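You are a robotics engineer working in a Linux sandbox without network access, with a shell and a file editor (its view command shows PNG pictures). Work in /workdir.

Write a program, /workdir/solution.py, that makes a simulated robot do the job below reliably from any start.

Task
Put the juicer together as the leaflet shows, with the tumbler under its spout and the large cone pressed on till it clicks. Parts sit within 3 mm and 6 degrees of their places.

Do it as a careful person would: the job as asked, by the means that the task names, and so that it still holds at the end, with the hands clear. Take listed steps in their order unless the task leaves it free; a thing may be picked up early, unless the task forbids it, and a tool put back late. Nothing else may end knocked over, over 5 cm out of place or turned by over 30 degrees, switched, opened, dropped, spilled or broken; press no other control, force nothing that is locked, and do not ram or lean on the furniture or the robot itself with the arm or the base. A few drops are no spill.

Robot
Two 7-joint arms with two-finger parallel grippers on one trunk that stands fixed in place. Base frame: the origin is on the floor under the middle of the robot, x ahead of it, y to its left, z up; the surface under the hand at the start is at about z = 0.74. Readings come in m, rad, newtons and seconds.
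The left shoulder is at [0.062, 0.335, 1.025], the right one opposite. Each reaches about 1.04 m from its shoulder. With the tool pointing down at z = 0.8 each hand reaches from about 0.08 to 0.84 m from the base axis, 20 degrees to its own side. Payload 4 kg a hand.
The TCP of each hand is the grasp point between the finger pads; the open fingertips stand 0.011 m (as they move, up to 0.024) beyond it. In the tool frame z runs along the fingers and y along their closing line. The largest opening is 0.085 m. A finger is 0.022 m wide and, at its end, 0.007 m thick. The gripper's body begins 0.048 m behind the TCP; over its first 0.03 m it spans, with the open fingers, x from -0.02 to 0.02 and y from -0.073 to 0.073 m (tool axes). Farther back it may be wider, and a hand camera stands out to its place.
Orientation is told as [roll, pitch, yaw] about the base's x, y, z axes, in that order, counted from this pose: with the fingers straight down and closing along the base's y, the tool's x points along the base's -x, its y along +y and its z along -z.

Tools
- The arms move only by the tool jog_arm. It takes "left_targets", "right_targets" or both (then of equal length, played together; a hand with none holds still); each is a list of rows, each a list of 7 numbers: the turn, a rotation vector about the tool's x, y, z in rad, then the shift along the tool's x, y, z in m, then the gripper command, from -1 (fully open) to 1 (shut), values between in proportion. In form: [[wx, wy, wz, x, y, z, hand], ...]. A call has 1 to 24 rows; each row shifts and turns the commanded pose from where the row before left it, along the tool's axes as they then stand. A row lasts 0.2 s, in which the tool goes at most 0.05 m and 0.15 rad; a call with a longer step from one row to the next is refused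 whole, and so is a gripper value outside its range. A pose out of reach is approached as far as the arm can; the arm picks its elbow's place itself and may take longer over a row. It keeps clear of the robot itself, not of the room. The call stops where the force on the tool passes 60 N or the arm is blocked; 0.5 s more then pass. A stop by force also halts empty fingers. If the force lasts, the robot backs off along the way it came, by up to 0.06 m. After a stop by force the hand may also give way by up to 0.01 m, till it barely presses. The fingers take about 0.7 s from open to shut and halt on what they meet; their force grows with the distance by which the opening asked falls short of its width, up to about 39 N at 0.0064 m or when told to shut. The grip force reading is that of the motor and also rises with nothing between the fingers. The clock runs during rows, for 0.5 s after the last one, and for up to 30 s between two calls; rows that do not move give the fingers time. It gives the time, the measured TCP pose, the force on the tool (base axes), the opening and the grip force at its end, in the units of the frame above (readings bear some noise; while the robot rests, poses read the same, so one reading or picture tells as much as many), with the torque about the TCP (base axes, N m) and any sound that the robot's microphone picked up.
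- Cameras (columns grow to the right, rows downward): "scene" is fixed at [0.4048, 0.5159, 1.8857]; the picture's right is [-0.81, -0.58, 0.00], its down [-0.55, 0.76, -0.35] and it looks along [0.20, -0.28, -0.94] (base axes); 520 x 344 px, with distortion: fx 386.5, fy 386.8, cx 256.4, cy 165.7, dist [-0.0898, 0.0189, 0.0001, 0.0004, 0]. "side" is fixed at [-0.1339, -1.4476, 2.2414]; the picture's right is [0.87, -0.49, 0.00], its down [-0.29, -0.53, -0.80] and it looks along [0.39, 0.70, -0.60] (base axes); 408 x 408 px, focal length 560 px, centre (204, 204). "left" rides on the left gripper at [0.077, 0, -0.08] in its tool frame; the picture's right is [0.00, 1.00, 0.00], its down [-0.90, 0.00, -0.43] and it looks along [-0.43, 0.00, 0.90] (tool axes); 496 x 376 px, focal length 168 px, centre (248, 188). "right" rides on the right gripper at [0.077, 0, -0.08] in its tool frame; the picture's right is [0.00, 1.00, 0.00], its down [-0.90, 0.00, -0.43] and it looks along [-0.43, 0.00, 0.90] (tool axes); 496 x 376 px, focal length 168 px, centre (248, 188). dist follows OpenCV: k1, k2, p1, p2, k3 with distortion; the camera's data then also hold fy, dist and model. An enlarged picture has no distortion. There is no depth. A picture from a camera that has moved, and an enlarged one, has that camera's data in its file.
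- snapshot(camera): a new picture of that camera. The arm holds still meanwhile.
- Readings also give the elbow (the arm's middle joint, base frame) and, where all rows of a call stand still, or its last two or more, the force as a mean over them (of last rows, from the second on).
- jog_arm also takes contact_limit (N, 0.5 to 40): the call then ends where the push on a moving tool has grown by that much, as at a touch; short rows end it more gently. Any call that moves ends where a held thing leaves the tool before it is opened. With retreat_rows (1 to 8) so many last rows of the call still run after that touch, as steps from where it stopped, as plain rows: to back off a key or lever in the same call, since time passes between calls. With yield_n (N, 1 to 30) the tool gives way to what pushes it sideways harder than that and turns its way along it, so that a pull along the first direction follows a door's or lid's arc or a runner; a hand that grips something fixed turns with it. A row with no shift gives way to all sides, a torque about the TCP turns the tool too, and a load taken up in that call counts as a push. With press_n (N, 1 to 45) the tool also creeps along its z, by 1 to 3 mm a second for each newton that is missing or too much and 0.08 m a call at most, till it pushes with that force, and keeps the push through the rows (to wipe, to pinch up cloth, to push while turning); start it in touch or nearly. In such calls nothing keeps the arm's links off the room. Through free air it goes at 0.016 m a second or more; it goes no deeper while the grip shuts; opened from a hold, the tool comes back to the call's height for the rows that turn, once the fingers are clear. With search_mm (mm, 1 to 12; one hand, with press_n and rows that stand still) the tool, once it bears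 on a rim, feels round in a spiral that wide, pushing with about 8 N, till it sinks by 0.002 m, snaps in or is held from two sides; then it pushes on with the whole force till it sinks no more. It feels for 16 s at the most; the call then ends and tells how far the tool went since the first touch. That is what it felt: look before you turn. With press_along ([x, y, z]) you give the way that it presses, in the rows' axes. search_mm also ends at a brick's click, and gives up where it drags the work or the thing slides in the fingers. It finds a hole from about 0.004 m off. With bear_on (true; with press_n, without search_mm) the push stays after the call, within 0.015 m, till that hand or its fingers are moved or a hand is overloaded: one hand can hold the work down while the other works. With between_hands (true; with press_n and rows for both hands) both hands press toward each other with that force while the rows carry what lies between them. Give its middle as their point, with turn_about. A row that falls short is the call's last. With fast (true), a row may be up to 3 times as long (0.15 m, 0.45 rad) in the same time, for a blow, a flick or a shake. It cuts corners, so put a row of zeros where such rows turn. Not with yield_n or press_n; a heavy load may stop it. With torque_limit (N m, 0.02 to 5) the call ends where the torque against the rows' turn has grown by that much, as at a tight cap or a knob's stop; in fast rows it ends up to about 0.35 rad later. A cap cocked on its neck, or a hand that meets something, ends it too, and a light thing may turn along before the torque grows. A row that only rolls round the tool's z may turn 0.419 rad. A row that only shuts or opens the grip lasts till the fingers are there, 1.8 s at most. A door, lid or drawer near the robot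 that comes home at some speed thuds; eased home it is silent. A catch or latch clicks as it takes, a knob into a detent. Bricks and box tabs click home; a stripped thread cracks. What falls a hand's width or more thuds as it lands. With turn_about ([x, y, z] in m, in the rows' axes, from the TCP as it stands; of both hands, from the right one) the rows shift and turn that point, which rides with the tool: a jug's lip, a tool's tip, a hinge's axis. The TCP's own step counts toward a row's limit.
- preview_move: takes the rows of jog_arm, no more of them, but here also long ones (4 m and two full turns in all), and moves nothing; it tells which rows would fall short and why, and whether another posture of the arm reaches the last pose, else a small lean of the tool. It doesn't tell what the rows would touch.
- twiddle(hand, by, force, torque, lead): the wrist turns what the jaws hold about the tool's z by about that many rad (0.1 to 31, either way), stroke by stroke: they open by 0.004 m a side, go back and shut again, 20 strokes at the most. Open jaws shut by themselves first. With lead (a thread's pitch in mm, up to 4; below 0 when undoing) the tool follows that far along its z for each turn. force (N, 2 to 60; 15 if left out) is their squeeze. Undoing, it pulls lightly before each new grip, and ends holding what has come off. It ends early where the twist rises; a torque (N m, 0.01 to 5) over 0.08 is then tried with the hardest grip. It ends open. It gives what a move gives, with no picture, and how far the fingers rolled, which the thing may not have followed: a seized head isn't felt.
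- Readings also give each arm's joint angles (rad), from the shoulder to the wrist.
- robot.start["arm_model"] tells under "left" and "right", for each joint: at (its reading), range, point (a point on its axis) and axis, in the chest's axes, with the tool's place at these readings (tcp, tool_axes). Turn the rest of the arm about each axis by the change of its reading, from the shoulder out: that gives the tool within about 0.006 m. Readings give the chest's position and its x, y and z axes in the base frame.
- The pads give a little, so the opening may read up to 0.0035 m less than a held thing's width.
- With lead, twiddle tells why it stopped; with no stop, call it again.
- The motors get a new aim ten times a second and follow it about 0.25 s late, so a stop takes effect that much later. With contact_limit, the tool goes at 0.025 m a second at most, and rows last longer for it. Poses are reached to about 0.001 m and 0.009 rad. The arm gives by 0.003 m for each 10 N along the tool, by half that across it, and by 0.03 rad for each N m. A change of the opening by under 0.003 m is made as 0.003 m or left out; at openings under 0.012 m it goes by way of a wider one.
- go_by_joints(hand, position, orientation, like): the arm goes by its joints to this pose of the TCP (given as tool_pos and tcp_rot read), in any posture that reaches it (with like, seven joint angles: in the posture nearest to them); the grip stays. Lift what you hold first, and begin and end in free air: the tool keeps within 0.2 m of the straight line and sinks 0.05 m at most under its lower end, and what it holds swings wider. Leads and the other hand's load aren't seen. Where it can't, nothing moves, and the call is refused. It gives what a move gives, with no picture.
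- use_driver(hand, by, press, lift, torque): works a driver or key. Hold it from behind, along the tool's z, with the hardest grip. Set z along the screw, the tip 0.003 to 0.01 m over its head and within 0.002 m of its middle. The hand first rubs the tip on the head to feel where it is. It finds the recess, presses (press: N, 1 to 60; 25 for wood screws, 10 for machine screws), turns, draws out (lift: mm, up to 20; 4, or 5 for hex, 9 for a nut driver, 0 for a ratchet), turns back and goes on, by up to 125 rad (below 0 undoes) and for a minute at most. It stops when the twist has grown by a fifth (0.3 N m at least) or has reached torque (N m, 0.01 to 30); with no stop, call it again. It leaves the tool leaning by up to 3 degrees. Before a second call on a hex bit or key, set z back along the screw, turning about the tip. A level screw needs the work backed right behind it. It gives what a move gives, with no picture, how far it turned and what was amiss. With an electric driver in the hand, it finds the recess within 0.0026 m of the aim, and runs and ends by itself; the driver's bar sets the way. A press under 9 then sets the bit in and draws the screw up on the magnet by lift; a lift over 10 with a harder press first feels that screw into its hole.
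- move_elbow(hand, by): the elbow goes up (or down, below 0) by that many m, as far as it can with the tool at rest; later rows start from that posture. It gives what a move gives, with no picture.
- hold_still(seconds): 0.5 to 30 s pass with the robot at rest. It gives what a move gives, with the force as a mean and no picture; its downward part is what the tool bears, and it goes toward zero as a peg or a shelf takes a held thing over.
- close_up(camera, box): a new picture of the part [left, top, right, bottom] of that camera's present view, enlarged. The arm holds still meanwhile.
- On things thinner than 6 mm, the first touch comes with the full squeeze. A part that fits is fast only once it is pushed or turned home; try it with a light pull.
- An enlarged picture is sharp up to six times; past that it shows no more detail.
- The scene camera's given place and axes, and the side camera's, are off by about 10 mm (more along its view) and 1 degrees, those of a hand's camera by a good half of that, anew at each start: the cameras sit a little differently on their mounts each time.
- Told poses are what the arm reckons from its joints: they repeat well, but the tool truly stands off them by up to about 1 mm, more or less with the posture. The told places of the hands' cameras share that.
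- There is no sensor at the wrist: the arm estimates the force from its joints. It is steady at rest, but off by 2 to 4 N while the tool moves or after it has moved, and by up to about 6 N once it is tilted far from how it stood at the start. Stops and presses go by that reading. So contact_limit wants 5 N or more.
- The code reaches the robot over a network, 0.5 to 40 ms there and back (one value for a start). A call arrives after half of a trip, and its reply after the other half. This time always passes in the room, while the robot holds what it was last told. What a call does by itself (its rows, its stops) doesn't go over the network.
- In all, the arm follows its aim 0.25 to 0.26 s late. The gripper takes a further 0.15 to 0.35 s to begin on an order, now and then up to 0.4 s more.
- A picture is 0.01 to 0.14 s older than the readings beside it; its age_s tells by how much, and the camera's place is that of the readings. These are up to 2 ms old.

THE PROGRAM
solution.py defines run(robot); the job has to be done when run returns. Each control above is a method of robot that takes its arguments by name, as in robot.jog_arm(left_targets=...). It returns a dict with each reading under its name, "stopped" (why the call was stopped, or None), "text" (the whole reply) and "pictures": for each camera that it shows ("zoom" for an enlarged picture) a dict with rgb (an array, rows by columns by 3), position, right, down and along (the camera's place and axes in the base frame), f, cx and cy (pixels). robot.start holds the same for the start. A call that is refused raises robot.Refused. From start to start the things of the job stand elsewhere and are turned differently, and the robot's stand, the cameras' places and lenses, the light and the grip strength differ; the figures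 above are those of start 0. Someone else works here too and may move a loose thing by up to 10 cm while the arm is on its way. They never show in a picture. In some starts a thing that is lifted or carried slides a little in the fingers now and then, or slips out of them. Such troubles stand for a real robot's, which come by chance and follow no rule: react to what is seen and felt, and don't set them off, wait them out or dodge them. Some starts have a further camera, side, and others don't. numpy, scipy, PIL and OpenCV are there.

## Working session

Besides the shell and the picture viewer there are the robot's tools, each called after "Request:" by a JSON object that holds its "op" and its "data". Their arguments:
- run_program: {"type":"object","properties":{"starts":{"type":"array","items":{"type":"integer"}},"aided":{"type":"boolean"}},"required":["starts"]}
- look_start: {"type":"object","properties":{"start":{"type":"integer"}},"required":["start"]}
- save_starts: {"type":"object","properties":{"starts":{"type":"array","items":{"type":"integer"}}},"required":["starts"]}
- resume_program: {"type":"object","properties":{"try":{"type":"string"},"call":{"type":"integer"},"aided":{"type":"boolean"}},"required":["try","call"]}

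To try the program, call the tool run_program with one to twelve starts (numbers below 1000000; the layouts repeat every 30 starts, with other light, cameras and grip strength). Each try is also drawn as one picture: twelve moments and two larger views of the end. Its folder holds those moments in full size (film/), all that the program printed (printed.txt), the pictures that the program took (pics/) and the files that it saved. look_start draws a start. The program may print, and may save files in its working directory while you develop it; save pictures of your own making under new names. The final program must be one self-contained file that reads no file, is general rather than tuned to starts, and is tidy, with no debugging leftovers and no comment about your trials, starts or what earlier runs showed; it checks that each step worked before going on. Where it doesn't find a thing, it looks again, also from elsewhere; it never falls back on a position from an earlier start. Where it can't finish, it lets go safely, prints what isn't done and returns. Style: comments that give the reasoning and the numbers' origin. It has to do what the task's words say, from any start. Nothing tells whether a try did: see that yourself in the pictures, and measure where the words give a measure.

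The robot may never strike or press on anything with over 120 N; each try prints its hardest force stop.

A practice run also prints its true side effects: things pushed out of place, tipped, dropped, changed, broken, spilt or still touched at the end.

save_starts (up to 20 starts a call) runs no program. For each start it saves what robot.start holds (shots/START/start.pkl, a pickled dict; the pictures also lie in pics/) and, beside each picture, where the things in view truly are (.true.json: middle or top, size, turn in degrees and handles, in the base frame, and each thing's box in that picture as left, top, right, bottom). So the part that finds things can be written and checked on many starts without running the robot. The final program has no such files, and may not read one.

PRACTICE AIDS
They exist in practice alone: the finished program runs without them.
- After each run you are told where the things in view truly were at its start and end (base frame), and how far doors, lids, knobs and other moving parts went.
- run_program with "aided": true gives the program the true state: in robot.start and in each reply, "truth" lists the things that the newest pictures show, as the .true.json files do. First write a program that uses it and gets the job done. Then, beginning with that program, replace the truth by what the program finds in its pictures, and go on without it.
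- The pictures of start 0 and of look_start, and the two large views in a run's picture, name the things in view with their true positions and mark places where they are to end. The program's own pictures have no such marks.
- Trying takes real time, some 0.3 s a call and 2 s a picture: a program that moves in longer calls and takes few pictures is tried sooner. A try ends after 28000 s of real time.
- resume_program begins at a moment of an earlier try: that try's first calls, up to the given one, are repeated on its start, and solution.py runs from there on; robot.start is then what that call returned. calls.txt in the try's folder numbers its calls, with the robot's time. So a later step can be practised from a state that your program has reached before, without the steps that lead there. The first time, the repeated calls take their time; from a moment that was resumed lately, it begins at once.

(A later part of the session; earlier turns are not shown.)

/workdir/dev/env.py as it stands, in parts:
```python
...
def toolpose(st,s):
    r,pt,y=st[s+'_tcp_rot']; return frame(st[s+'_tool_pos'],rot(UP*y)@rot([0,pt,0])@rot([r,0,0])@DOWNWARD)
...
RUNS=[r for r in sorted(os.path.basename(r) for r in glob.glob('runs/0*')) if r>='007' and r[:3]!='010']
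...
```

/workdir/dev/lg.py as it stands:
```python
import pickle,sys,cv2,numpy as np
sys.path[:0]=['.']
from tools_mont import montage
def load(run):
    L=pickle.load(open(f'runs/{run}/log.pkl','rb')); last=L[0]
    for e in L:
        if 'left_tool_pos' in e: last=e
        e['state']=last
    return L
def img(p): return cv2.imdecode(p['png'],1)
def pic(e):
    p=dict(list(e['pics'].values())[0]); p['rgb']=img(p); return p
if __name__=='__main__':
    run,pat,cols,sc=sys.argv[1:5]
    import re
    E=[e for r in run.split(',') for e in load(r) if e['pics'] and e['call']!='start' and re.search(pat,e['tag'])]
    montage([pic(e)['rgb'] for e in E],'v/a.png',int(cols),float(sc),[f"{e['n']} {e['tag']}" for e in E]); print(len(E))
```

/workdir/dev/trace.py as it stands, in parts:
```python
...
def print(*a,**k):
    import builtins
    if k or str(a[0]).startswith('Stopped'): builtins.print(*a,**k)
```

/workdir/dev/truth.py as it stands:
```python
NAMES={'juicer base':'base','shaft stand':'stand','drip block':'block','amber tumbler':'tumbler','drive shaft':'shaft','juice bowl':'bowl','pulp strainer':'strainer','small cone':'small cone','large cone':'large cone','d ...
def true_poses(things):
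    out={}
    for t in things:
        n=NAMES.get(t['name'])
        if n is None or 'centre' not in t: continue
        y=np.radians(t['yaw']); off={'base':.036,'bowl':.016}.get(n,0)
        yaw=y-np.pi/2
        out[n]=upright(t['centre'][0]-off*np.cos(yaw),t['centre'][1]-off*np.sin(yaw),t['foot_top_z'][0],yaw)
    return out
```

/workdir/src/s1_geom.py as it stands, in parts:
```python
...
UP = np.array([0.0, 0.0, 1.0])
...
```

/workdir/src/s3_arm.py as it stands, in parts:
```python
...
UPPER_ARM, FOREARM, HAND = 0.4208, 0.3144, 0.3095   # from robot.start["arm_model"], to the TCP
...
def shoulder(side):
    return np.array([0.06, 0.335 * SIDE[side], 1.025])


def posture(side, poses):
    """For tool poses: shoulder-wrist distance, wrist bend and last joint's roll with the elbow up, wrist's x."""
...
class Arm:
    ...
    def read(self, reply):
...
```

View /workdir/runs/019_start19/film.png

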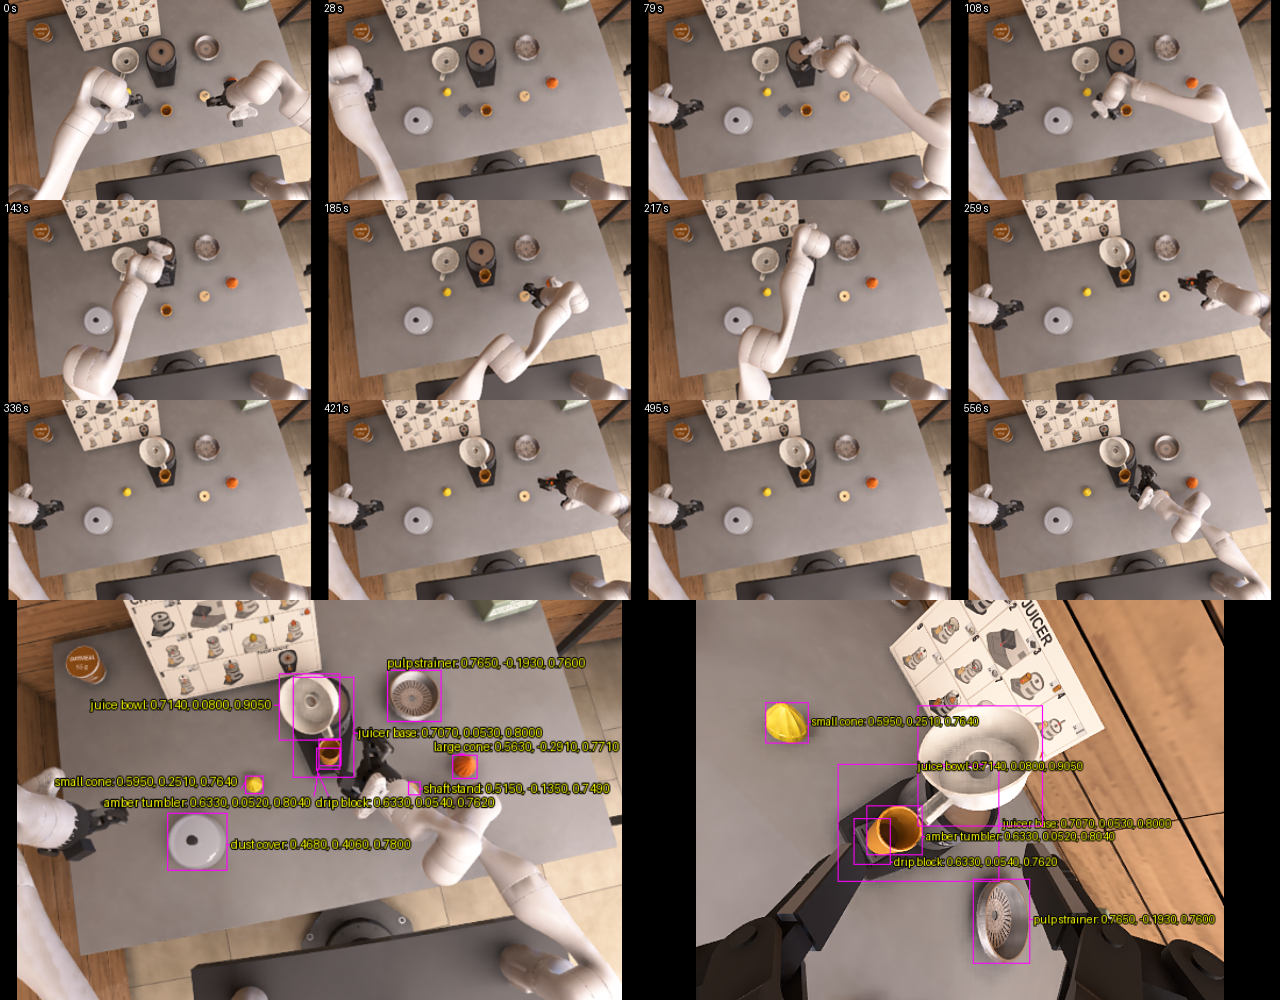

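```bash
cd /workdir && cat > dev/post.py <<'E'
exec(open('dev/env.py').read())
def post5(side, poses):
    wrist = poses[..., :3, 3] - HAND * poses[..., :3, 2]
    line = wrist - shoulder(side)
    span = np.linalg.norm(line, axis=-1, keepdims=True)
    along = line / span
    over = UP - along * along[..., 2:]
    over /= np.linalg.norm(over, axis=-1, keepdims=True)
    length = np.clip(span, 0.2, 0.72)
    cosine = (UPPER_ARM ** 2 + length ** 2 - FOREARM ** 2) / (2 * UPPER_ARM * length)
    forearm = (along * length - UPPER_ARM * (cosine * along + np.sqrt(1 - cosine ** 2) * over)) / FOREARM
    axis=np.cross(over,along); inward=np.cross(axis,forearm); z=poses[...,:3,2]
    return np.arctan2((z*axis).sum(-1),(z*inward).sum(-1))
R=[]
for run in [r for r in RUNS if r[:3] in sys.argv[1:]]:
    for e in load(run):
        if e['call']!='jog_arm': continue
        s=next(k[:-8] for k in e['kw'] if k.endswith('_targets'))
        if len(e['kw'][s+'_targets'])<4: continue
        T=toolpose(e,s); sp,b,r,wx=posture(s,T); q=e[s+'_joint angles']
        R.append((run,e['n'],e['tag'].split('/')[-1],s[0],float(post5(s,T)),float(b),float(r),float(np.arccos(-T[2,2])),e[s+'_elbow'][2],q,float(sp)))
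A=np.array([r[4:9] for r in R]); Q=np.array([r[9] for r in R])
print(len(R)); 
for lo,hi in ((0,.3),(.3,.6),(.6,.9),(.9,1.2),(1.2,1.6),(1.6,2.2),(2.2,3.2)):
    m=(abs(A[:,0])>=lo)&(abs(A[:,0])<hi)&(Q[:,5]>0)
    if m.any(): print(lo,hi,m.sum(),'bend err',np.percentile(Q[m,5]-A[m,1],[0,5,50,95,100])*10,'elbow',A[m,4].min())
for r in R:
    if r[0] not in('019_start19','019_start5') and (abs(r[4])>1.0 or r[9][5]<.42 or r[8]<1.05 or abs(r[9][6])>2.75): print(r[0][1:3],r[0][9:],*r[1:4],np.array(r[4:9]),np.array(r[9]))
E
python dev/post.py 018 019 | cut -c1-140 | head -70
```

```text
3636
0 0.3 2669 bend err [-0.3 -0.2  0.1  1.2  4.7] elbow 1.1627
0.3 0.6 548 bend err [-1.0 -0.7 -0.1  1.6  4.9] elbow 1.0721
0.6 0.9 185 bend err [-2.4 -1.6 -0.7  0.9  2.8] elbow 1.144
0.9 1.2 104 bend err [-3.6 -2.9 -2.0  1.0  3.1] elbow 1.1551
1.2 1.6 48 bend err [-5.9 -5.1 -3.2  0.6  1.3] elbow 1.017
1.6 2.2 7 bend err [-7.3 -7.0 -4.9  1.0  1.2] elbow 1.274
2.2 3.2 2 bend err [0.3 0.3 0.5 0.7 0.7] elbow 1.35
18 0 236 lower:strainer r [1.0 0.8 1.7 0.8 1.3] [ 0.4  0.8 -0.3  1.4 -0.7  0.7  1.6]
18 0 290 confirm:large cone l [1.1 0.7 2.2 0.7 1.3] [ 1.3  0.9  0.7  1.7  0.2  0.4 -1.5]
18 10 331 confirm:tumbler l [1.2 0.7 2.4 0.7 1.4] [ 1.0  0.6  0.2  2.0  1.1  0.5 -2.3]
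18 11 326 confirm:tumbler r [-2.4  0.6 -2.3  0.9  1.3] [ 1.5  0.9  0.9  2.1  0.3 -0.4 -0.5]
18 11 329 confirm:tumbler r [1.6 0.6 1.8 0.8 1.3] [-0.2  0.9 -0.9  1.8 -0.2  0.1  0.7]
18 13 320 confirm:base r [-1.1  0.7 -1.9  0.7  1.4] [ 1.1  0.5  0.4  1.9  0.8  0.5 -1.7]
18 13 354 confirm:base r [-1.0  0.7 -1.9  0.7  1.4] [ 1.4  0.6  0.9  1.9  0.2  0.4 -1.1]
18 13 357 confirm:base l [-1.2  0.9 -1.7  0.9  1.3] [-0.4  1.0 -0.9  1.6 -0.2  0.5  1.0]
18 13 396 confirm:base r [-1.1  0.7 -1.9  0.7  1.3] [ 1.5  0.7  1.1  1.9 -0.3  0.4 -0.8]
18 13 400 confirm:base l [-1.2  0.9 -1.7  0.9  1.3] [-0.3  0.9 -0.8  1.6 -0.4  0.5  1.2]
18 13 440 confirm:base r [-1.1  0.7 -1.9  0.7  1.4] [ 1.3  0.6  0.8  1.9  0.4  0.4 -1.3]
18 13 443 confirm:base l [-1.2  0.9 -1.7  0.9  1.3] [-0.3  0.9 -0.7  1.6 -0.6  0.6  1.3]
18 13 483 confirm:base r [-1.1  0.6 -1.9  0.7  1.4] [ 1.5  0.7  1.0  1.9 -0.1  0.4 -0.9]
18 13 487 confirm:base l [-1.2  0.9 -1.7  0.9  1.3] [-0.1  0.8 -0.5  1.6 -0.9  0.7  1.5]
18 13 527 confirm:base r [-1.0  0.7 -1.9  0.7  1.4] [ 1.3  0.6  0.8  1.9  0.4  0.4 -1.3]
18 13 530 confirm:base l [-1.2  0.9 -1.7  0.9  1.3] [-0.0  0.8 -0.2  1.6 -1.1  0.8  1.6]
18 13 569 confirm:base r [-1.1  0.7 -1.9  0.7  1.4] [ 1.5  0.7  1.0  1.9 -0.1  0.4 -0.9]
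18 13 573 confirm:base l [-1.2  0.9 -1.7  0.9  1.3] [ 0.1  0.7  0.0  1.6 -1.2  0.9  1.7]
18 13 613 confirm:base r [-1.1  0.7 -1.9  0.7  1.4] [ 1.3  0.6  0.8  1.9  0.3  0.4 -1.3]
18 13 616 confirm:base l [-1.2  0.9 -1.7  0.9  1.3] [-0.3  0.9 -0.7  1.6 -0.5  0.5  1.3]
18 14 143 confirm:shaft r [1.8 0.6 1.9 0.8 1.3] [-0.3  1.0 -0.8  1.9 -0.2 -0.1  0.6]
18 14 147 take:shaft l [1.1 0.8 2.2 0.7 1.3] [ 1.1  0.8  0.3  1.7  0.9  0.6 -2.1]
18 14 154 take:shaft l [1.2 0.7 2.3 0.7 1.3] [ 1.1  0.9  0.3  1.7  1.0  0.5 -2.1]
18 14 157 attend:shaft l [1.2 0.7 2.2 0.7 1.3] [ 1.1  0.9  0.3  1.7  1.0  0.5 -2.1]
18 14 159 seat:shaft l [1.2 0.7 1.6 0.7 1.3] [ 1.0  0.9  0.2  1.7  1.1  0.6 -1.5]
18 14 161 back_off:shaft l [1.1 0.8 1.5 0.7 1.3] [ 1.0  0.8  0.1  1.7  1.0  0.7 -1.5]
18 14 180 confirm:shaft r [ 0.1  0.4 -1.2  0.4  1.3] [ 0.6  0.8 -0.1  1.6  0.0  0.4 -1.2]
18 14 191 confirm:shaft r [ 0.1  0.4 -1.2  0.4  1.3] [ 0.5  0.8 -0.2  1.6  0.2  0.4 -1.4]
18 14 215 confirm:shaft r [ 0.1  0.4 -1.2  0.4  1.3] [ 0.4  0.8 -0.3  1.6  0.4  0.4 -1.6]
18 15 321 confirm:base l [1.2 0.5 1.9 0.7 1.4] [ 1.2  0.5  0.7  2.0  0.5  0.3 -1.3]
18 15 358 confirm:base l [1.2 0.5 1.9 0.7 1.4] [ 1.3  0.6  0.9  2.0 -0.1  0.2 -0.8]
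18 15 395 confirm:base l [1.2 0.5 1.9 0.7 1.4] [ 1.4  0.6  1.1  2.0 -0.4  0.3 -0.5]
18 15 431 confirm:base l [1.1 0.5 1.9 0.7 1.4] [ 1.2  0.5  0.8  2.0  0.3  0.3 -1.2]
18 15 434 confirm:base r [1.2 0.8 1.6 0.9 1.3] [-0.0  0.9 -0.5  1.5 -0.8  0.6  1.3]
18 15 471 confirm:base l [1.1 0.5 1.9 0.7 1.4] [ 1.3  0.6  0.9  2.0 -0.0  0.3 -0.8]
18 15 506 confirm:base l [1.1 0.5 1.9 0.7 1.4] [ 1.4  0.6  1.1  2.0 -0.4  0.3 -0.5]
18 15 544 confirm:base l [1.2 0.5 1.9 0.7 1.4] [ 1.2  0.5  0.8  2.0  0.3  0.3 -1.2]
18 15 581 confirm:base l [1.1 0.5 1.9 0.7 1.4] [ 1.3  0.6  1.0  2.0 -0.1  0.3 -0.7]
18 16 305 confirm:base r [1.2 1.0 1.8 0.9 1.3] [-0.4  0.9 -0.8  1.6 -0.5  0.6  1.3]
18 16 344 confirm:base l [1.1 0.6 1.7 0.7 1.4] [ 1.4  0.6  0.9  1.9 -0.1  0.3 -0.7]
18 16 419 confirm:base r [1.2 1.0 1.8 0.9 1.3] [-0.2  0.8 -0.4  1.6 -0.9  0.8  1.6]
18 16 458 confirm:base l [1.1 0.6 1.7 0.7 1.4] [ 1.3  0.6  0.6  1.9  0.5  0.3 -1.2]
18 16 499 confirm:base r [1.2 1.0 1.8 0.9 1.3] [-0.1  0.7 -0.1  1.6 -1.1  0.9  1.7]
18 16 539 confirm:base l [1.1 0.6 1.7 0.7 1.4] [ 1.3  0.5  0.6  1.9  0.6  0.4 -1.3]
18 17 253 confirm:base r [-1.1  0.6 -1.8  0.7  1.4] [ 1.0  0.5  0.4  1.9  0.8  0.4 -1.6]
18 17 320 confirm:base r [-1.1  0.6 -1.9  0.7  1.4] [ 1.2  0.6  0.7  1.9  0.4  0.3 -1.3]
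18 17 323 confirm:base l [-1.0  1.2 -1.9  0.9  1.2] [-0.2  1.2 -0.9  1.1 -0.1  1.0  1.4]
18 17 362 confirm:base r [-1.1  0.6 -1.8  0.7  1.4] [ 1.3  0.6  0.9  1.9 -0.0  0.3 -0.9]
18 17 365 confirm:base l [-1.0  1.2 -1.9  0.9  1.2] [-0.2  1.1 -0.8  1.1 -0.3  1.0  1.5]
18 17 404 confirm:base r [-1.1  0.6 -1.8  0.7  1.3] [ 1.4  0.7  1.0  1.9 -0.4  0.3 -0.6]
18 17 408 confirm:base l [-1.0  1.2 -1.9  0.9  1.2] [-0.1  1.1 -0.7  1.1 -0.4  1.0  1.6]
18 17 447 confirm:base r [-1.1  0.6 -1.8  0.7  1.4] [ 1.2  0.6  0.7  1.9  0.4  0.3 -1.2]
18 17 450 confirm:base l [-1.0  1.2 -1.9  0.9  1.2] [-0.1  1.1 -0.5  1.1 -0.6  1.0  1.7]
18 17 490 confirm:base r [-1.1  0.6 -1.9  0.7  1.4] [ 1.3  0.6  0.9  1.9 -0.1  0.3 -0.9]
18 17 493 confirm:base l [-1.0  1.2 -1.9  0.9  1.2] [-0.0  1.0 -0.4  1.1 -0.7  1.1  1.7]
18 17 532 confirm:base r [-1.1  0.6 -1.9  0.7  1.3] [ 1.4  0.7  1.1  1.9 -0.4  0.3 -0.6]
18 17 536 confirm:base l [-1.0  1.2 -1.9  0.9  1.2] [ 0.0  1.0 -0.2  1.1 -0.8  1.1  1.8]
18 17 573 confirm:base r [-1.1  0.6 -1.8  0.7  1.4] [ 1.2  0.6  0.7  1.9  0.4  0.3 -1.2]
18 17 576 confirm:base l [-1.0  1.2 -1.9  0.9  1.3] [ 0.1  1.0 -0.1  1.1 -1.0  1.2  1.9]
18 17 616 confirm:base r [-1.1  0.6 -1.8  0.7  1.4] [ 1.3  0.6  0.9  1.9 -0.1  0.3 -0.9]
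18 17 619 confirm:base l [-1.0  1.2 -1.9  0.9  1.2] [-0.2  1.1 -0.8  1.1 -0.3  1.0  1.5]
18 4 262 confirm:base l [1.1 0.6 1.7 0.7 1.4] [ 0.9  0.5  0.1  1.8  1.0  0.6 -1.7]
```

```bash
cd /workdir && ls && cat build.sh && wc -l src/* && cat src/s1_geom.py src/s2_shapes.py
```

```text
__pycache__
build.sh
dev
pics
runs
shots
solution.py
src
start0
tools_mont.py
v
#!/bin/bash
# build.sh [dev ["victims list" count lo hi seed]]
cd /workdir
cat src/s[1-9]_*.py > solution.py
[ "$1" = dev ] && cat dev/truth.py dev/spy.py dev/hooks.py dev/trace.py >> solution.py
[ -n "$2" ] && echo "_VICTIMS='$2'.split(','); _COUNT=$3; _RANGE=($4,$5); _SEED=${6:-0}" >> solution.py && cat dev/sab.py >> solution.py
python -m py_compile solution.py && wc -l solution.py
  210 src/s1_geom.py
  123 src/s2_shapes.py
  229 src/s2_view.py
  213 src/s3_arm.py
  121 src/s4_plan.py
  259 src/s5_job.py
  311 src/s6_job.py
 1466 total
"""Assemble the citrus juicer in the order of its leaflet."""
from contextlib import suppress
from dataclasses import dataclass, replace
from functools import cached_property
from itertools import islice

import cv2
import numpy as np

TABLE = 0.74
WORKTOP = np.array([0.62, 0.08, TABLE])     # middle of the area that the two hands serve
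SKIM = 0.008                                # a part carried this low over the table lands upright if it slips
TOPPLED = 0.8                               # tilt from which a part counts as lying
UP = np.array([0.0, 0.0, 1.0])
DOWNWARD = np.diag([-1.0, 1.0, -1.0])   # the tool's axes at roll = pitch = yaw = 0


class Trouble(Exception):
    """A step did not go as planned. The caller may look again and retry."""


# ---------------------------------------------------------------- frames (4 x 4 matrices)

def rot(vector):
    return cv2.Rodrigues(np.asarray(vector, float))[0]


def rotvec(matrix):
    """Rotation vector of a matrix; exact for tiny angles too, which OpenCV rounds to zero."""
    skew = np.array([matrix[2, 1] - matrix[1, 2], matrix[0, 2] - matrix[2, 0], matrix[1, 0] - matrix[0, 1]]) / 2
    sine, cosine = np.linalg.norm(skew), (np.trace(matrix) - 1) / 2
    if cosine < -0.99:
        return cv2.Rodrigues(np.ascontiguousarray(matrix))[0].ravel()
    return skew * np.arctan2(sine, cosine) / max(sine, 1e-12)


def frame(position=(0, 0, 0), axes=np.eye(3)):
    result = np.eye(4)
    result[:3, :3], result[:3, 3] = axes, position
    return result


def upright(x, y, z=TABLE, yaw=0.0):
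    return frame((x, y, z), rot(UP * yaw))


def spin(angle):
    return upright(0, 0, 0, angle)


def shifted(pose, vector):
    return frame(vector) @ pose


def raised(pose, height):
    return shifted(pose, UP * height)


def inv(pose):
    return frame(-pose[:3, :3].T @ pose[:3, 3], pose[:3, :3].T)


def apply(pose, points):
    return np.asarray(points, float) @ pose[:3, :3].T + pose[:3, 3]


def tool_axes(yaw, lean):
    """Fingers leaning about their closing line; a positive lean puts the camera on the upper side."""
    return rot(UP * yaw) @ rot([0, lean, 0]) @ DOWNWARD


def wrap(angle, period=2 * np.pi):
    return (angle + period / 2) % period - period / 2


def yaw_of(pose):
    return np.arctan2(pose[1, 0] - pose[0, 1], pose[0, 0] + pose[1, 1])


def tilt_of(pose):
    return np.arccos(np.clip(pose[2, 2], -1, 1))


def apart(a, b):
    return np.linalg.norm(a[:3, 3] - b[:3, 3])


def angle_between(a, b):
    return np.linalg.norm(rotvec(a[:3, :3].T @ b[:3, :3]))


def blend(a, b, count, turn=None):
    """Poses from a (left out) to b. Tilt and yaw change separately, the yaw by `turn` if given."""
    yaw_a, yaw_b = yaw_of(a), yaw_of(b)
    turn = wrap(yaw_b - yaw_a) if turn is None else turn
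    tilt_a, tilt_b = rotvec(a[:3, :3] @ rot(-UP * yaw_a)), rotvec(b[:3, :3] @ rot(-UP * yaw_b))
    return [frame(a[:3, 3] + s * (b[:3, 3] - a[:3, 3]), rot(tilt_a + s * (tilt_b - tilt_a)) @ rot(UP * (yaw_a + s * turn)))
            for s in np.arange(1, count + 1) / count]


def ring(radius, z, count=24):
    angle = np.arange(count) * 2 * np.pi / count
    return np.column_stack([radius * np.cos(angle), radius * np.sin(angle), np.full(count, z)])


# ---------------------------------------------------------------- the parts

@dataclass(eq=False)
class Part:
    """A part's frame lies on its axis, level with its foot; x points to the base's nose when assembled."""
    name: str
    solids: list            # (x of the centre, inner radius, outer radius, top); the first one is gripped
    seat: tuple = None      # (x, z) of its foot in the base's frame when assembled
    entry: float = 0.0      # height over the seat from which it can first touch what it goes on to
    width: float = 0.0      # between the pads
    opening: float = 0.0    # of the fingers on the way to it
    tips: float = 0.0       # height of the lowest fingertip corner over the foot
    offset: float = 0.0     # of the grip from the axis, along the closing line
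    faces: int = 0          # directions it can be gripped from; 0 if it is round there
    fits: int = 0           # turns in which it fits its seat; 0 if any turn will do
    repeats: int = 0        # turns in which it looks the same; 0 if it does in any
    topples: tuple = ()     # tilts in degrees at which it can lie on a level top
    pose: np.ndarray = None
    lost: bool = True       # the pose, if any, is only where it was last seen
    placed: bool = False

    @property
    def radius(self):
        return max(outer for x, _, outer, _ in self.solids if x == 0)

    @property
    def height(self):
        return max(top for *_, top in self.solids)

    @property
    def length(self):
        return max(x + outer for x, _, outer, _ in self.solids)

    @property
    def middle(self):
        """Centre of a ball round the part, in the base frame."""
        return apply(self.pose, [(self.length - self.radius) / 2, 0, self.height / 2])

    @property
    def extent(self):
        """Radius of that ball, roughly."""
        return max(self.length + self.radius, self.height) / 2

    @property
    def down(self):
        """Height left over its seat at which it counts as down, given that its hold is known to a few mm."""
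        return np.clip(self.entry / 2, 0.004, 0.007)

    def hull(self):
        return np.concatenate([ring(radius, z) + [x, 0, 0] for x, _, outer, top in self.solids
                               for radius, z in ((outer / 8, 0), (outer / 2, 0), (outer, 0), (outer, top))])


def make_parts():
    """Sizes were triangulated from hand-camera pictures of the parts."""
    parts = [
        Part("base", [(0, 0, 0.012, 0.120), (0, 0, 0.071, 0.103), (0, 0.060, 0.067, 0.117),
                      (0, 0, 0.080, 0.012), (0.105, 0, 0.062, 0.012)], (0, 0), 0.0, 0.023, 0.044, 0.107),
        Part("stand", [(0, 0, 0.026, 0.018)]),
        Part("block", [(0, 0, 0.036, 0.016)], (0.110, 0.014), 0.005, 0.054, 0.072, 0.0065,
             faces=4, fits=2, repeats=2, topples=(90, 180)),
        Part("tumbler", [(0, 0, 0.027, 0.068)], (0.110, 0.030), 0.0, 0.053, 0.072, 0.042, topples=(86.6,)),
        Part("shaft", [(0, 0, 0.007, 0.066)], (0, 0.105), 0.015, 0.012, 0.034, 0.030,
             faces=6, fits=6, repeats=6, topples=(90,)),
        Part("bowl", [(0, 0, 0.0165, 0.022), (0, 0.056, 0.068, 0.048), (0.085, 0, 0.018, 0.022)],
             (0, 0.105), 0.066, 0.033, 0.048, 0.0085, fits=1, repeats=1),
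        Part("strainer", [(0, 0.0605, 0.069, 0.040)], (0, 0.130), 0.041, 0.003, 0.022, 0.027, offset=0.0621),
        Part("small cone", [(0, 0, 0.021, 0.048)], (0, 0.136), 0.035, 0.042, 0.058, 0.002,
             fits=6, repeats=10, topples=(104,)),
        Part("large cone", [(0, 0, 0.029, 0.062)], (0, 0.138), 0.046, 0.058, 0.072, 0.0025, repeats=12, topples=(104,)),
        Part("cover", [(0, 0, 0.012, 0.080), (0, 0, 0.068, 0.056)], (0, 0.156), 0.042, 0.023, 0.044, 0.062),
    ]
    return {part.name: part for part in parts}


def solids_of(parts):
    """Rows of (x, y, inner radius, outer radius, top) in the base frame, each filled down to the table."""
    rows = []
    for part in (part for part in parts if part.pose is not None):
        tilt = tilt_of(part.pose)
        for x, inner, outer, top in part.solids:
            for z in (0, top / 3, 2 * top / 3, top) if tilt > 0.1 else (top,):
                centre = apply(part.pose, [x, 0, z])
                rows.append((*centre[:2], inner * np.cos(tilt), outer, centre[2] + outer * np.sin(tilt)))
    return np.array(rows).reshape(-1, 5)


def gaps(points, solids):
    """Level and upright distance from each point to each solid; both are negative inside."""
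    radius = np.hypot(points[:, 0, None] - solids[:, 0], points[:, 1, None] - solids[:, 1])
    inner = np.where(solids[:, 2] > 0, solids[:, 2], -1.0)
    return np.maximum(inner - radius, radius - solids[:, 3]), points[:, 2, None] - solids[:, 4]


def clearance(points, solids):
    if not len(solids):
        return 1.0
    level, above = gaps(points, solids)
    return np.hypot(np.maximum(level, 0), np.maximum(above, 0)).min()


def rise_to_clear(points, solids, margin):
    """How far the points have to go up to pass over the table and all solids near them."""
    level, above = gaps(points, solids)
    return max(min(margin, SKIM) + TABLE - points[:, 2].min(), margin - above[level < margin].min(initial=1.0))


# ---------------------------------------------------------------- what the parts look like

MARK = 2


class Shape:
    """A profile turned about the z axis, with upright walls and flat marks. All are given in mm.

    The profile runs from the bottom's middle round the outside to the top's middle. Each of its points is
    (radius, height, crease); a crease shows as an edge from anywhere, other edges only in outline.
    A wall is a line of (x, y, bottom, top) with its material to the left.
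    """

    def __init__(self, profile=(), walls=(), marks=(), sides=48, turn=0.0):
        profile = np.reshape(profile, (-1, 3)).astype(float)
        self.profile = profile[:, :2] / 1000
        edges = []      # (from, to, normals of the two faces that meet there, crease)
        corners = [apply(spin(turn), ring(r / np.cos(np.pi / sides), z, sides)) for r, z, _ in profile]
        normals = [apply(spin(turn + np.pi / sides), ring(dz, -dr, sides)) / np.hypot(dr, dz)
                   for dr, dz, _ in np.diff(profile, axis=0)]
        for i, normal in enumerate(normals):
            edges += [(corners[i][k - 1], corners[i][k], normals[i - 1][k - 1], normal[k - 1], profile[i, 2])
                      for k in range(sides if i else 0)]
            edges += [(corners[i][k], corners[i + 1][k], normal[k - 1], normal[k], sides < 8 and abs(normal[k, 2]) < 0.9)
                      for k in range(sides)]
        for ends in (np.array(pair, float) for line in walls for pair in zip(line, line[1:])):
            along = ends[1, :3] - ends[0, :3]
            outward = np.cross(along, UP) / np.linalg.norm(along)
            edges += [(*ends[:, :3], -UP, outward, 0), (*ends[:, [0, 1, 3]], UP, outward, 0)]
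        edges += [(*np.array(pair, float), UP, UP, MARK) for line in marks for pair in zip(line, line[1:])]
        spacing, samples = profile[:, 0].max(initial=12) / 15, []
        for a, b, *faces in edges:
            count = int(np.linalg.norm(b - a) / spacing) + 1
            samples += [((a + (b - a) * (i + 0.5) / count) / 1000, (b - a) / count / 1000, *faces) for i in range(count)]
        self.points, self.steps, self.left, self.right, self.kind = map(np.array, zip(*samples))

    def edges(self, eye, marks):
        """Points that show as edges from the eye, the step to the next one, and points just off the surface."""
        line = eye - self.points
        left, right = (self.left * line).sum(1) > 0, (self.right * line).sum(1) > 0
        shown = (left != right) | (left & (self.kind == 1)) | ((self.kind == MARK) & marks)
        return self.points[shown], self.steps[shown], self.points[shown] + 0.0004 * (self.left + self.right)[shown]

    def lowest(self, pose):
        """Height of the shape's lowest point in that pose."""
        return pose[2, 3] + (self.profile @ [-np.sin(tilt_of(pose)), pose[2, 2]]).min(initial=0)

    def hides(self, points, eye):
        """Whether the line from each point to the eye meets one of the profile's cones."""
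        (r, z), (dr, dz) = self.profile[:-1].T, np.diff(self.profile, axis=0).T
        start, line = points[:, None], (eye - points)[:, None]
        u, v = r * dz + dr * (start[..., 2] - z), dr * line[..., 2]
        a = dz ** 2 * (line[..., :2] ** 2).sum(-1) - v ** 2 + 1e-30
        b = dz ** 2 * (start[..., :2] * line[..., :2]).sum(-1) - u * v
        c = dz ** 2 * (start[..., :2] ** 2).sum(-1) - u ** 2
        t = (np.array([-1, 1])[:, None, None] * np.sqrt(np.maximum(b * b - a * c, 0)) - b) / a
        hit = start + np.clip(t, 0, 1)[..., None] * line
        out, up = np.hypot(hit[..., 0], hit[..., 1]) - r, hit[..., 2] - z
        share = np.clip((out * dr + up * dz) / (dr ** 2 + dz ** 2), 0, 1)
        return ((np.hypot(out - share * dr, up - share * dz) < 1e-5) & (t > 0)).any(axis=(0, 2))


def mirrored(*lines):
    return [[(x, side * y, *z) for x, y, *z in line[::side]] for line in lines for side in (1, -1)]


def ribbed(ridge, count):
    """A reamer on a plain skirt, from the line of (radius, height) that each of its ridges follows."""
    profile = [(0, 0), (ridge[0][0], 0), *ridge, (0, ridge[-1][1])]
    return Shape([(r, z, 0) for r, z in profile], marks=np.stack([ring(r, z, count) for r, z in ridge], 1))


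SPOUT = dict(walls=mirrored([(100, 0, 0, 3), (100, 9, 0, 3)], [(97, 10, 0, 13), (61, 10, 0, 13)]),
             marks=mirrored([(61, 7, 13), (96, 7, 13)]))

# The numbers were fitted to calibrated hand-camera pictures of each part from many sides.
SHAPES = {
    "base": Shape([(0, 14.5, 0), (72.1, 14.5, 1), (70.2, 60, 0), (66.8, 105.1, 1), (66.7, 116.9, 0), (61.9, 116.9, 0),
                   (60.5, 114, 0), (60.5, 105.1, 1), (11.7, 105.1, 1), (11.7, 120, 0), (0, 120, 0)],
                  mirrored([(149.8, 0, 4.5, 12.7), (149.8, 41, 4.5, 12.7)],
                           [(145, 46.2, 4.5, 12.7), (30, 77.5, 4.5, 12.7), (-30, 77.5, 4.5, 12.7)]),
                  mirrored([(61, 11.3, 105.1), (65, 11.3, 105.1)],
                           [(7.2, 0, 120), (3.6, 6.2, 120), (-3.6, 6.2, 120), (-7.2, 0, 120)])),
    "stand": Shape([(0, 0, 0), (25.9, 0, 0), (25.9, 18, 1), (7.7, 18, 1), (7.7, 4, 0), (0, 4, 0)]),
    "block": Shape([(0, 0, 0), (25.6, 0, 0), (26.9, 1.5, 0), (26.9, 14.5, 0), (25.6, 16, 0), (0, 16, 0)],
                   sides=4, turn=np.pi / 4, marks=[[(x - 1.2, -22, 16), (x + 1.2, -22, 16), (x + 1.2, 22, 16), (x - 1.2, 22, 16), (x - 1.2, -22, 16)]
                          for x in np.linspace(-20, 20, 7)]),
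    "tumbler": Shape([(0, 0, 0), (23, 0, 0), (27, 67.5, 0), (25.3, 69, 1), (23.8, 67.9, 1), (19.8, 4, 1), (0, 4, 0)]),
    "shaft": Shape([(0, 0, 0), (4.7, 0, 1), (6, 1.3, 1), (6, 64.7, 1), (4.7, 66, 1), (0, 66, 0)], sides=6),
    "bowl": Shape([(13, 0, 0), (59, 0, 0), (60.3, 14, 0), (68, 48, 1), (64.7, 48, 1), (56.7, 4.4, 1), (16.6, 4, 0), (16.5, 22, 1),
                   (13, 22, 1), (13, 0, 0)], **SPOUT),
    "strainer": Shape([(8.8, 0, 0), (56, 0, 0), (61, 22, 0), (68.5, 22, 0), (69, 26, 1), (64, 26, 0), (63.9, 40, 1),
                       (60.7, 40, 1), (53.4, 4, 1), (8.8, 4, 1), (8.8, 0, 0)]),
    "small cone": ribbed([(21, 12), (17.9, 26.4), (10.7, 40.8), (3.6, 48)], 10),
    "large cone": ribbed([(29, 12), (25.7, 28.5), (16.9, 45.3), (3.4, 62)], 12),
    "cover": Shape([(0, 0, 0), (67.5, 0, 0), (68, 39.4, 0), (62, 54.1, 0), (10.6, 58.2, 1), (11.3, 73.4, 0), (11.9, 79, 0),
                    (10.5, 80, 0), (0, 80, 0)]),
}

# A ring (radius, height) on each part, and its colour there against the grey table: the logarithms of
# brightness, red over green and green over blue, each as (middle, spread) over many lights and cameras.
COLOURS = {
    "base": (0.063, 0.116, [(-0.8, 0.5), (0.05, 0.2), (0.0, 0.2)]),
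    "stand": (0.018, 0.018, [(0.3, 0.3), (0.08, 0.15), (0.25, 0.13)]),
    "block": (0.012, 0.012, [(-0.5, 0.4), (0.0, 0.12), (-0.04, 0.12)]),
    "tumbler": (0.010, 0.040, [(-0.9, 1.0), (0.55, 0.3), (1.7, 0.8)]),
    "shaft": (0.002, 0.033, [(0.0, 2.0), (0.0, 0.4), (0.0, 0.4)]),
    "bowl": (0.040, 0.010, [(0.2, 0.3), (0.0, 0.15), (0.05, 0.15)]),
    "strainer": (0.022, 0.003, [(0.0, 0.6), (0.07, 0.2), (0.05, 0.2)]),
    "small cone": (0.007, 0.020, [(-0.25, 0.7), (0.12, 0.18), (1.4, 0.55)]),
    "large cone": (0.010, 0.025, [(-0.5, 0.6), (0.68, 0.25), (1.15, 0.55)]),
    "cover": (0.005, 0.072, [(-1.05, 0.5), (0.05, 0.2), (0.0, 0.2)]),
}

# The open fingers' pads, the ribs on their sides and the front of the palm, in the tool frame.
FINGERS = Shape(marks=mirrored(
    [(-10.92, 42.62, -24.28), (-11.11, 42.62, 5.12)], [(-6.13, 42.62, 11.15), (5.67, 42.62, 11.23)],
    [(10.92, 44.21, -24.14), (10.72, 44.21, 6.26)], [(10.92, 49.3, -24.14), (10.77, 49.3, -0.74)],
    [(9.34, 43.6, 9.89), (9.34, 48.5, 9.89)], [(10.93, 45, -26.18), (10.93, 48.5, -26.18)],
    [(9.67, 9, -48), (9.67, 14.5, -48)], [(9.68, 1.5, -49.74), (9.67, 7, -48.26)],
    [(9.68, 15.53, -48.75), (9.69, 15.53, -50.95)]))
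```

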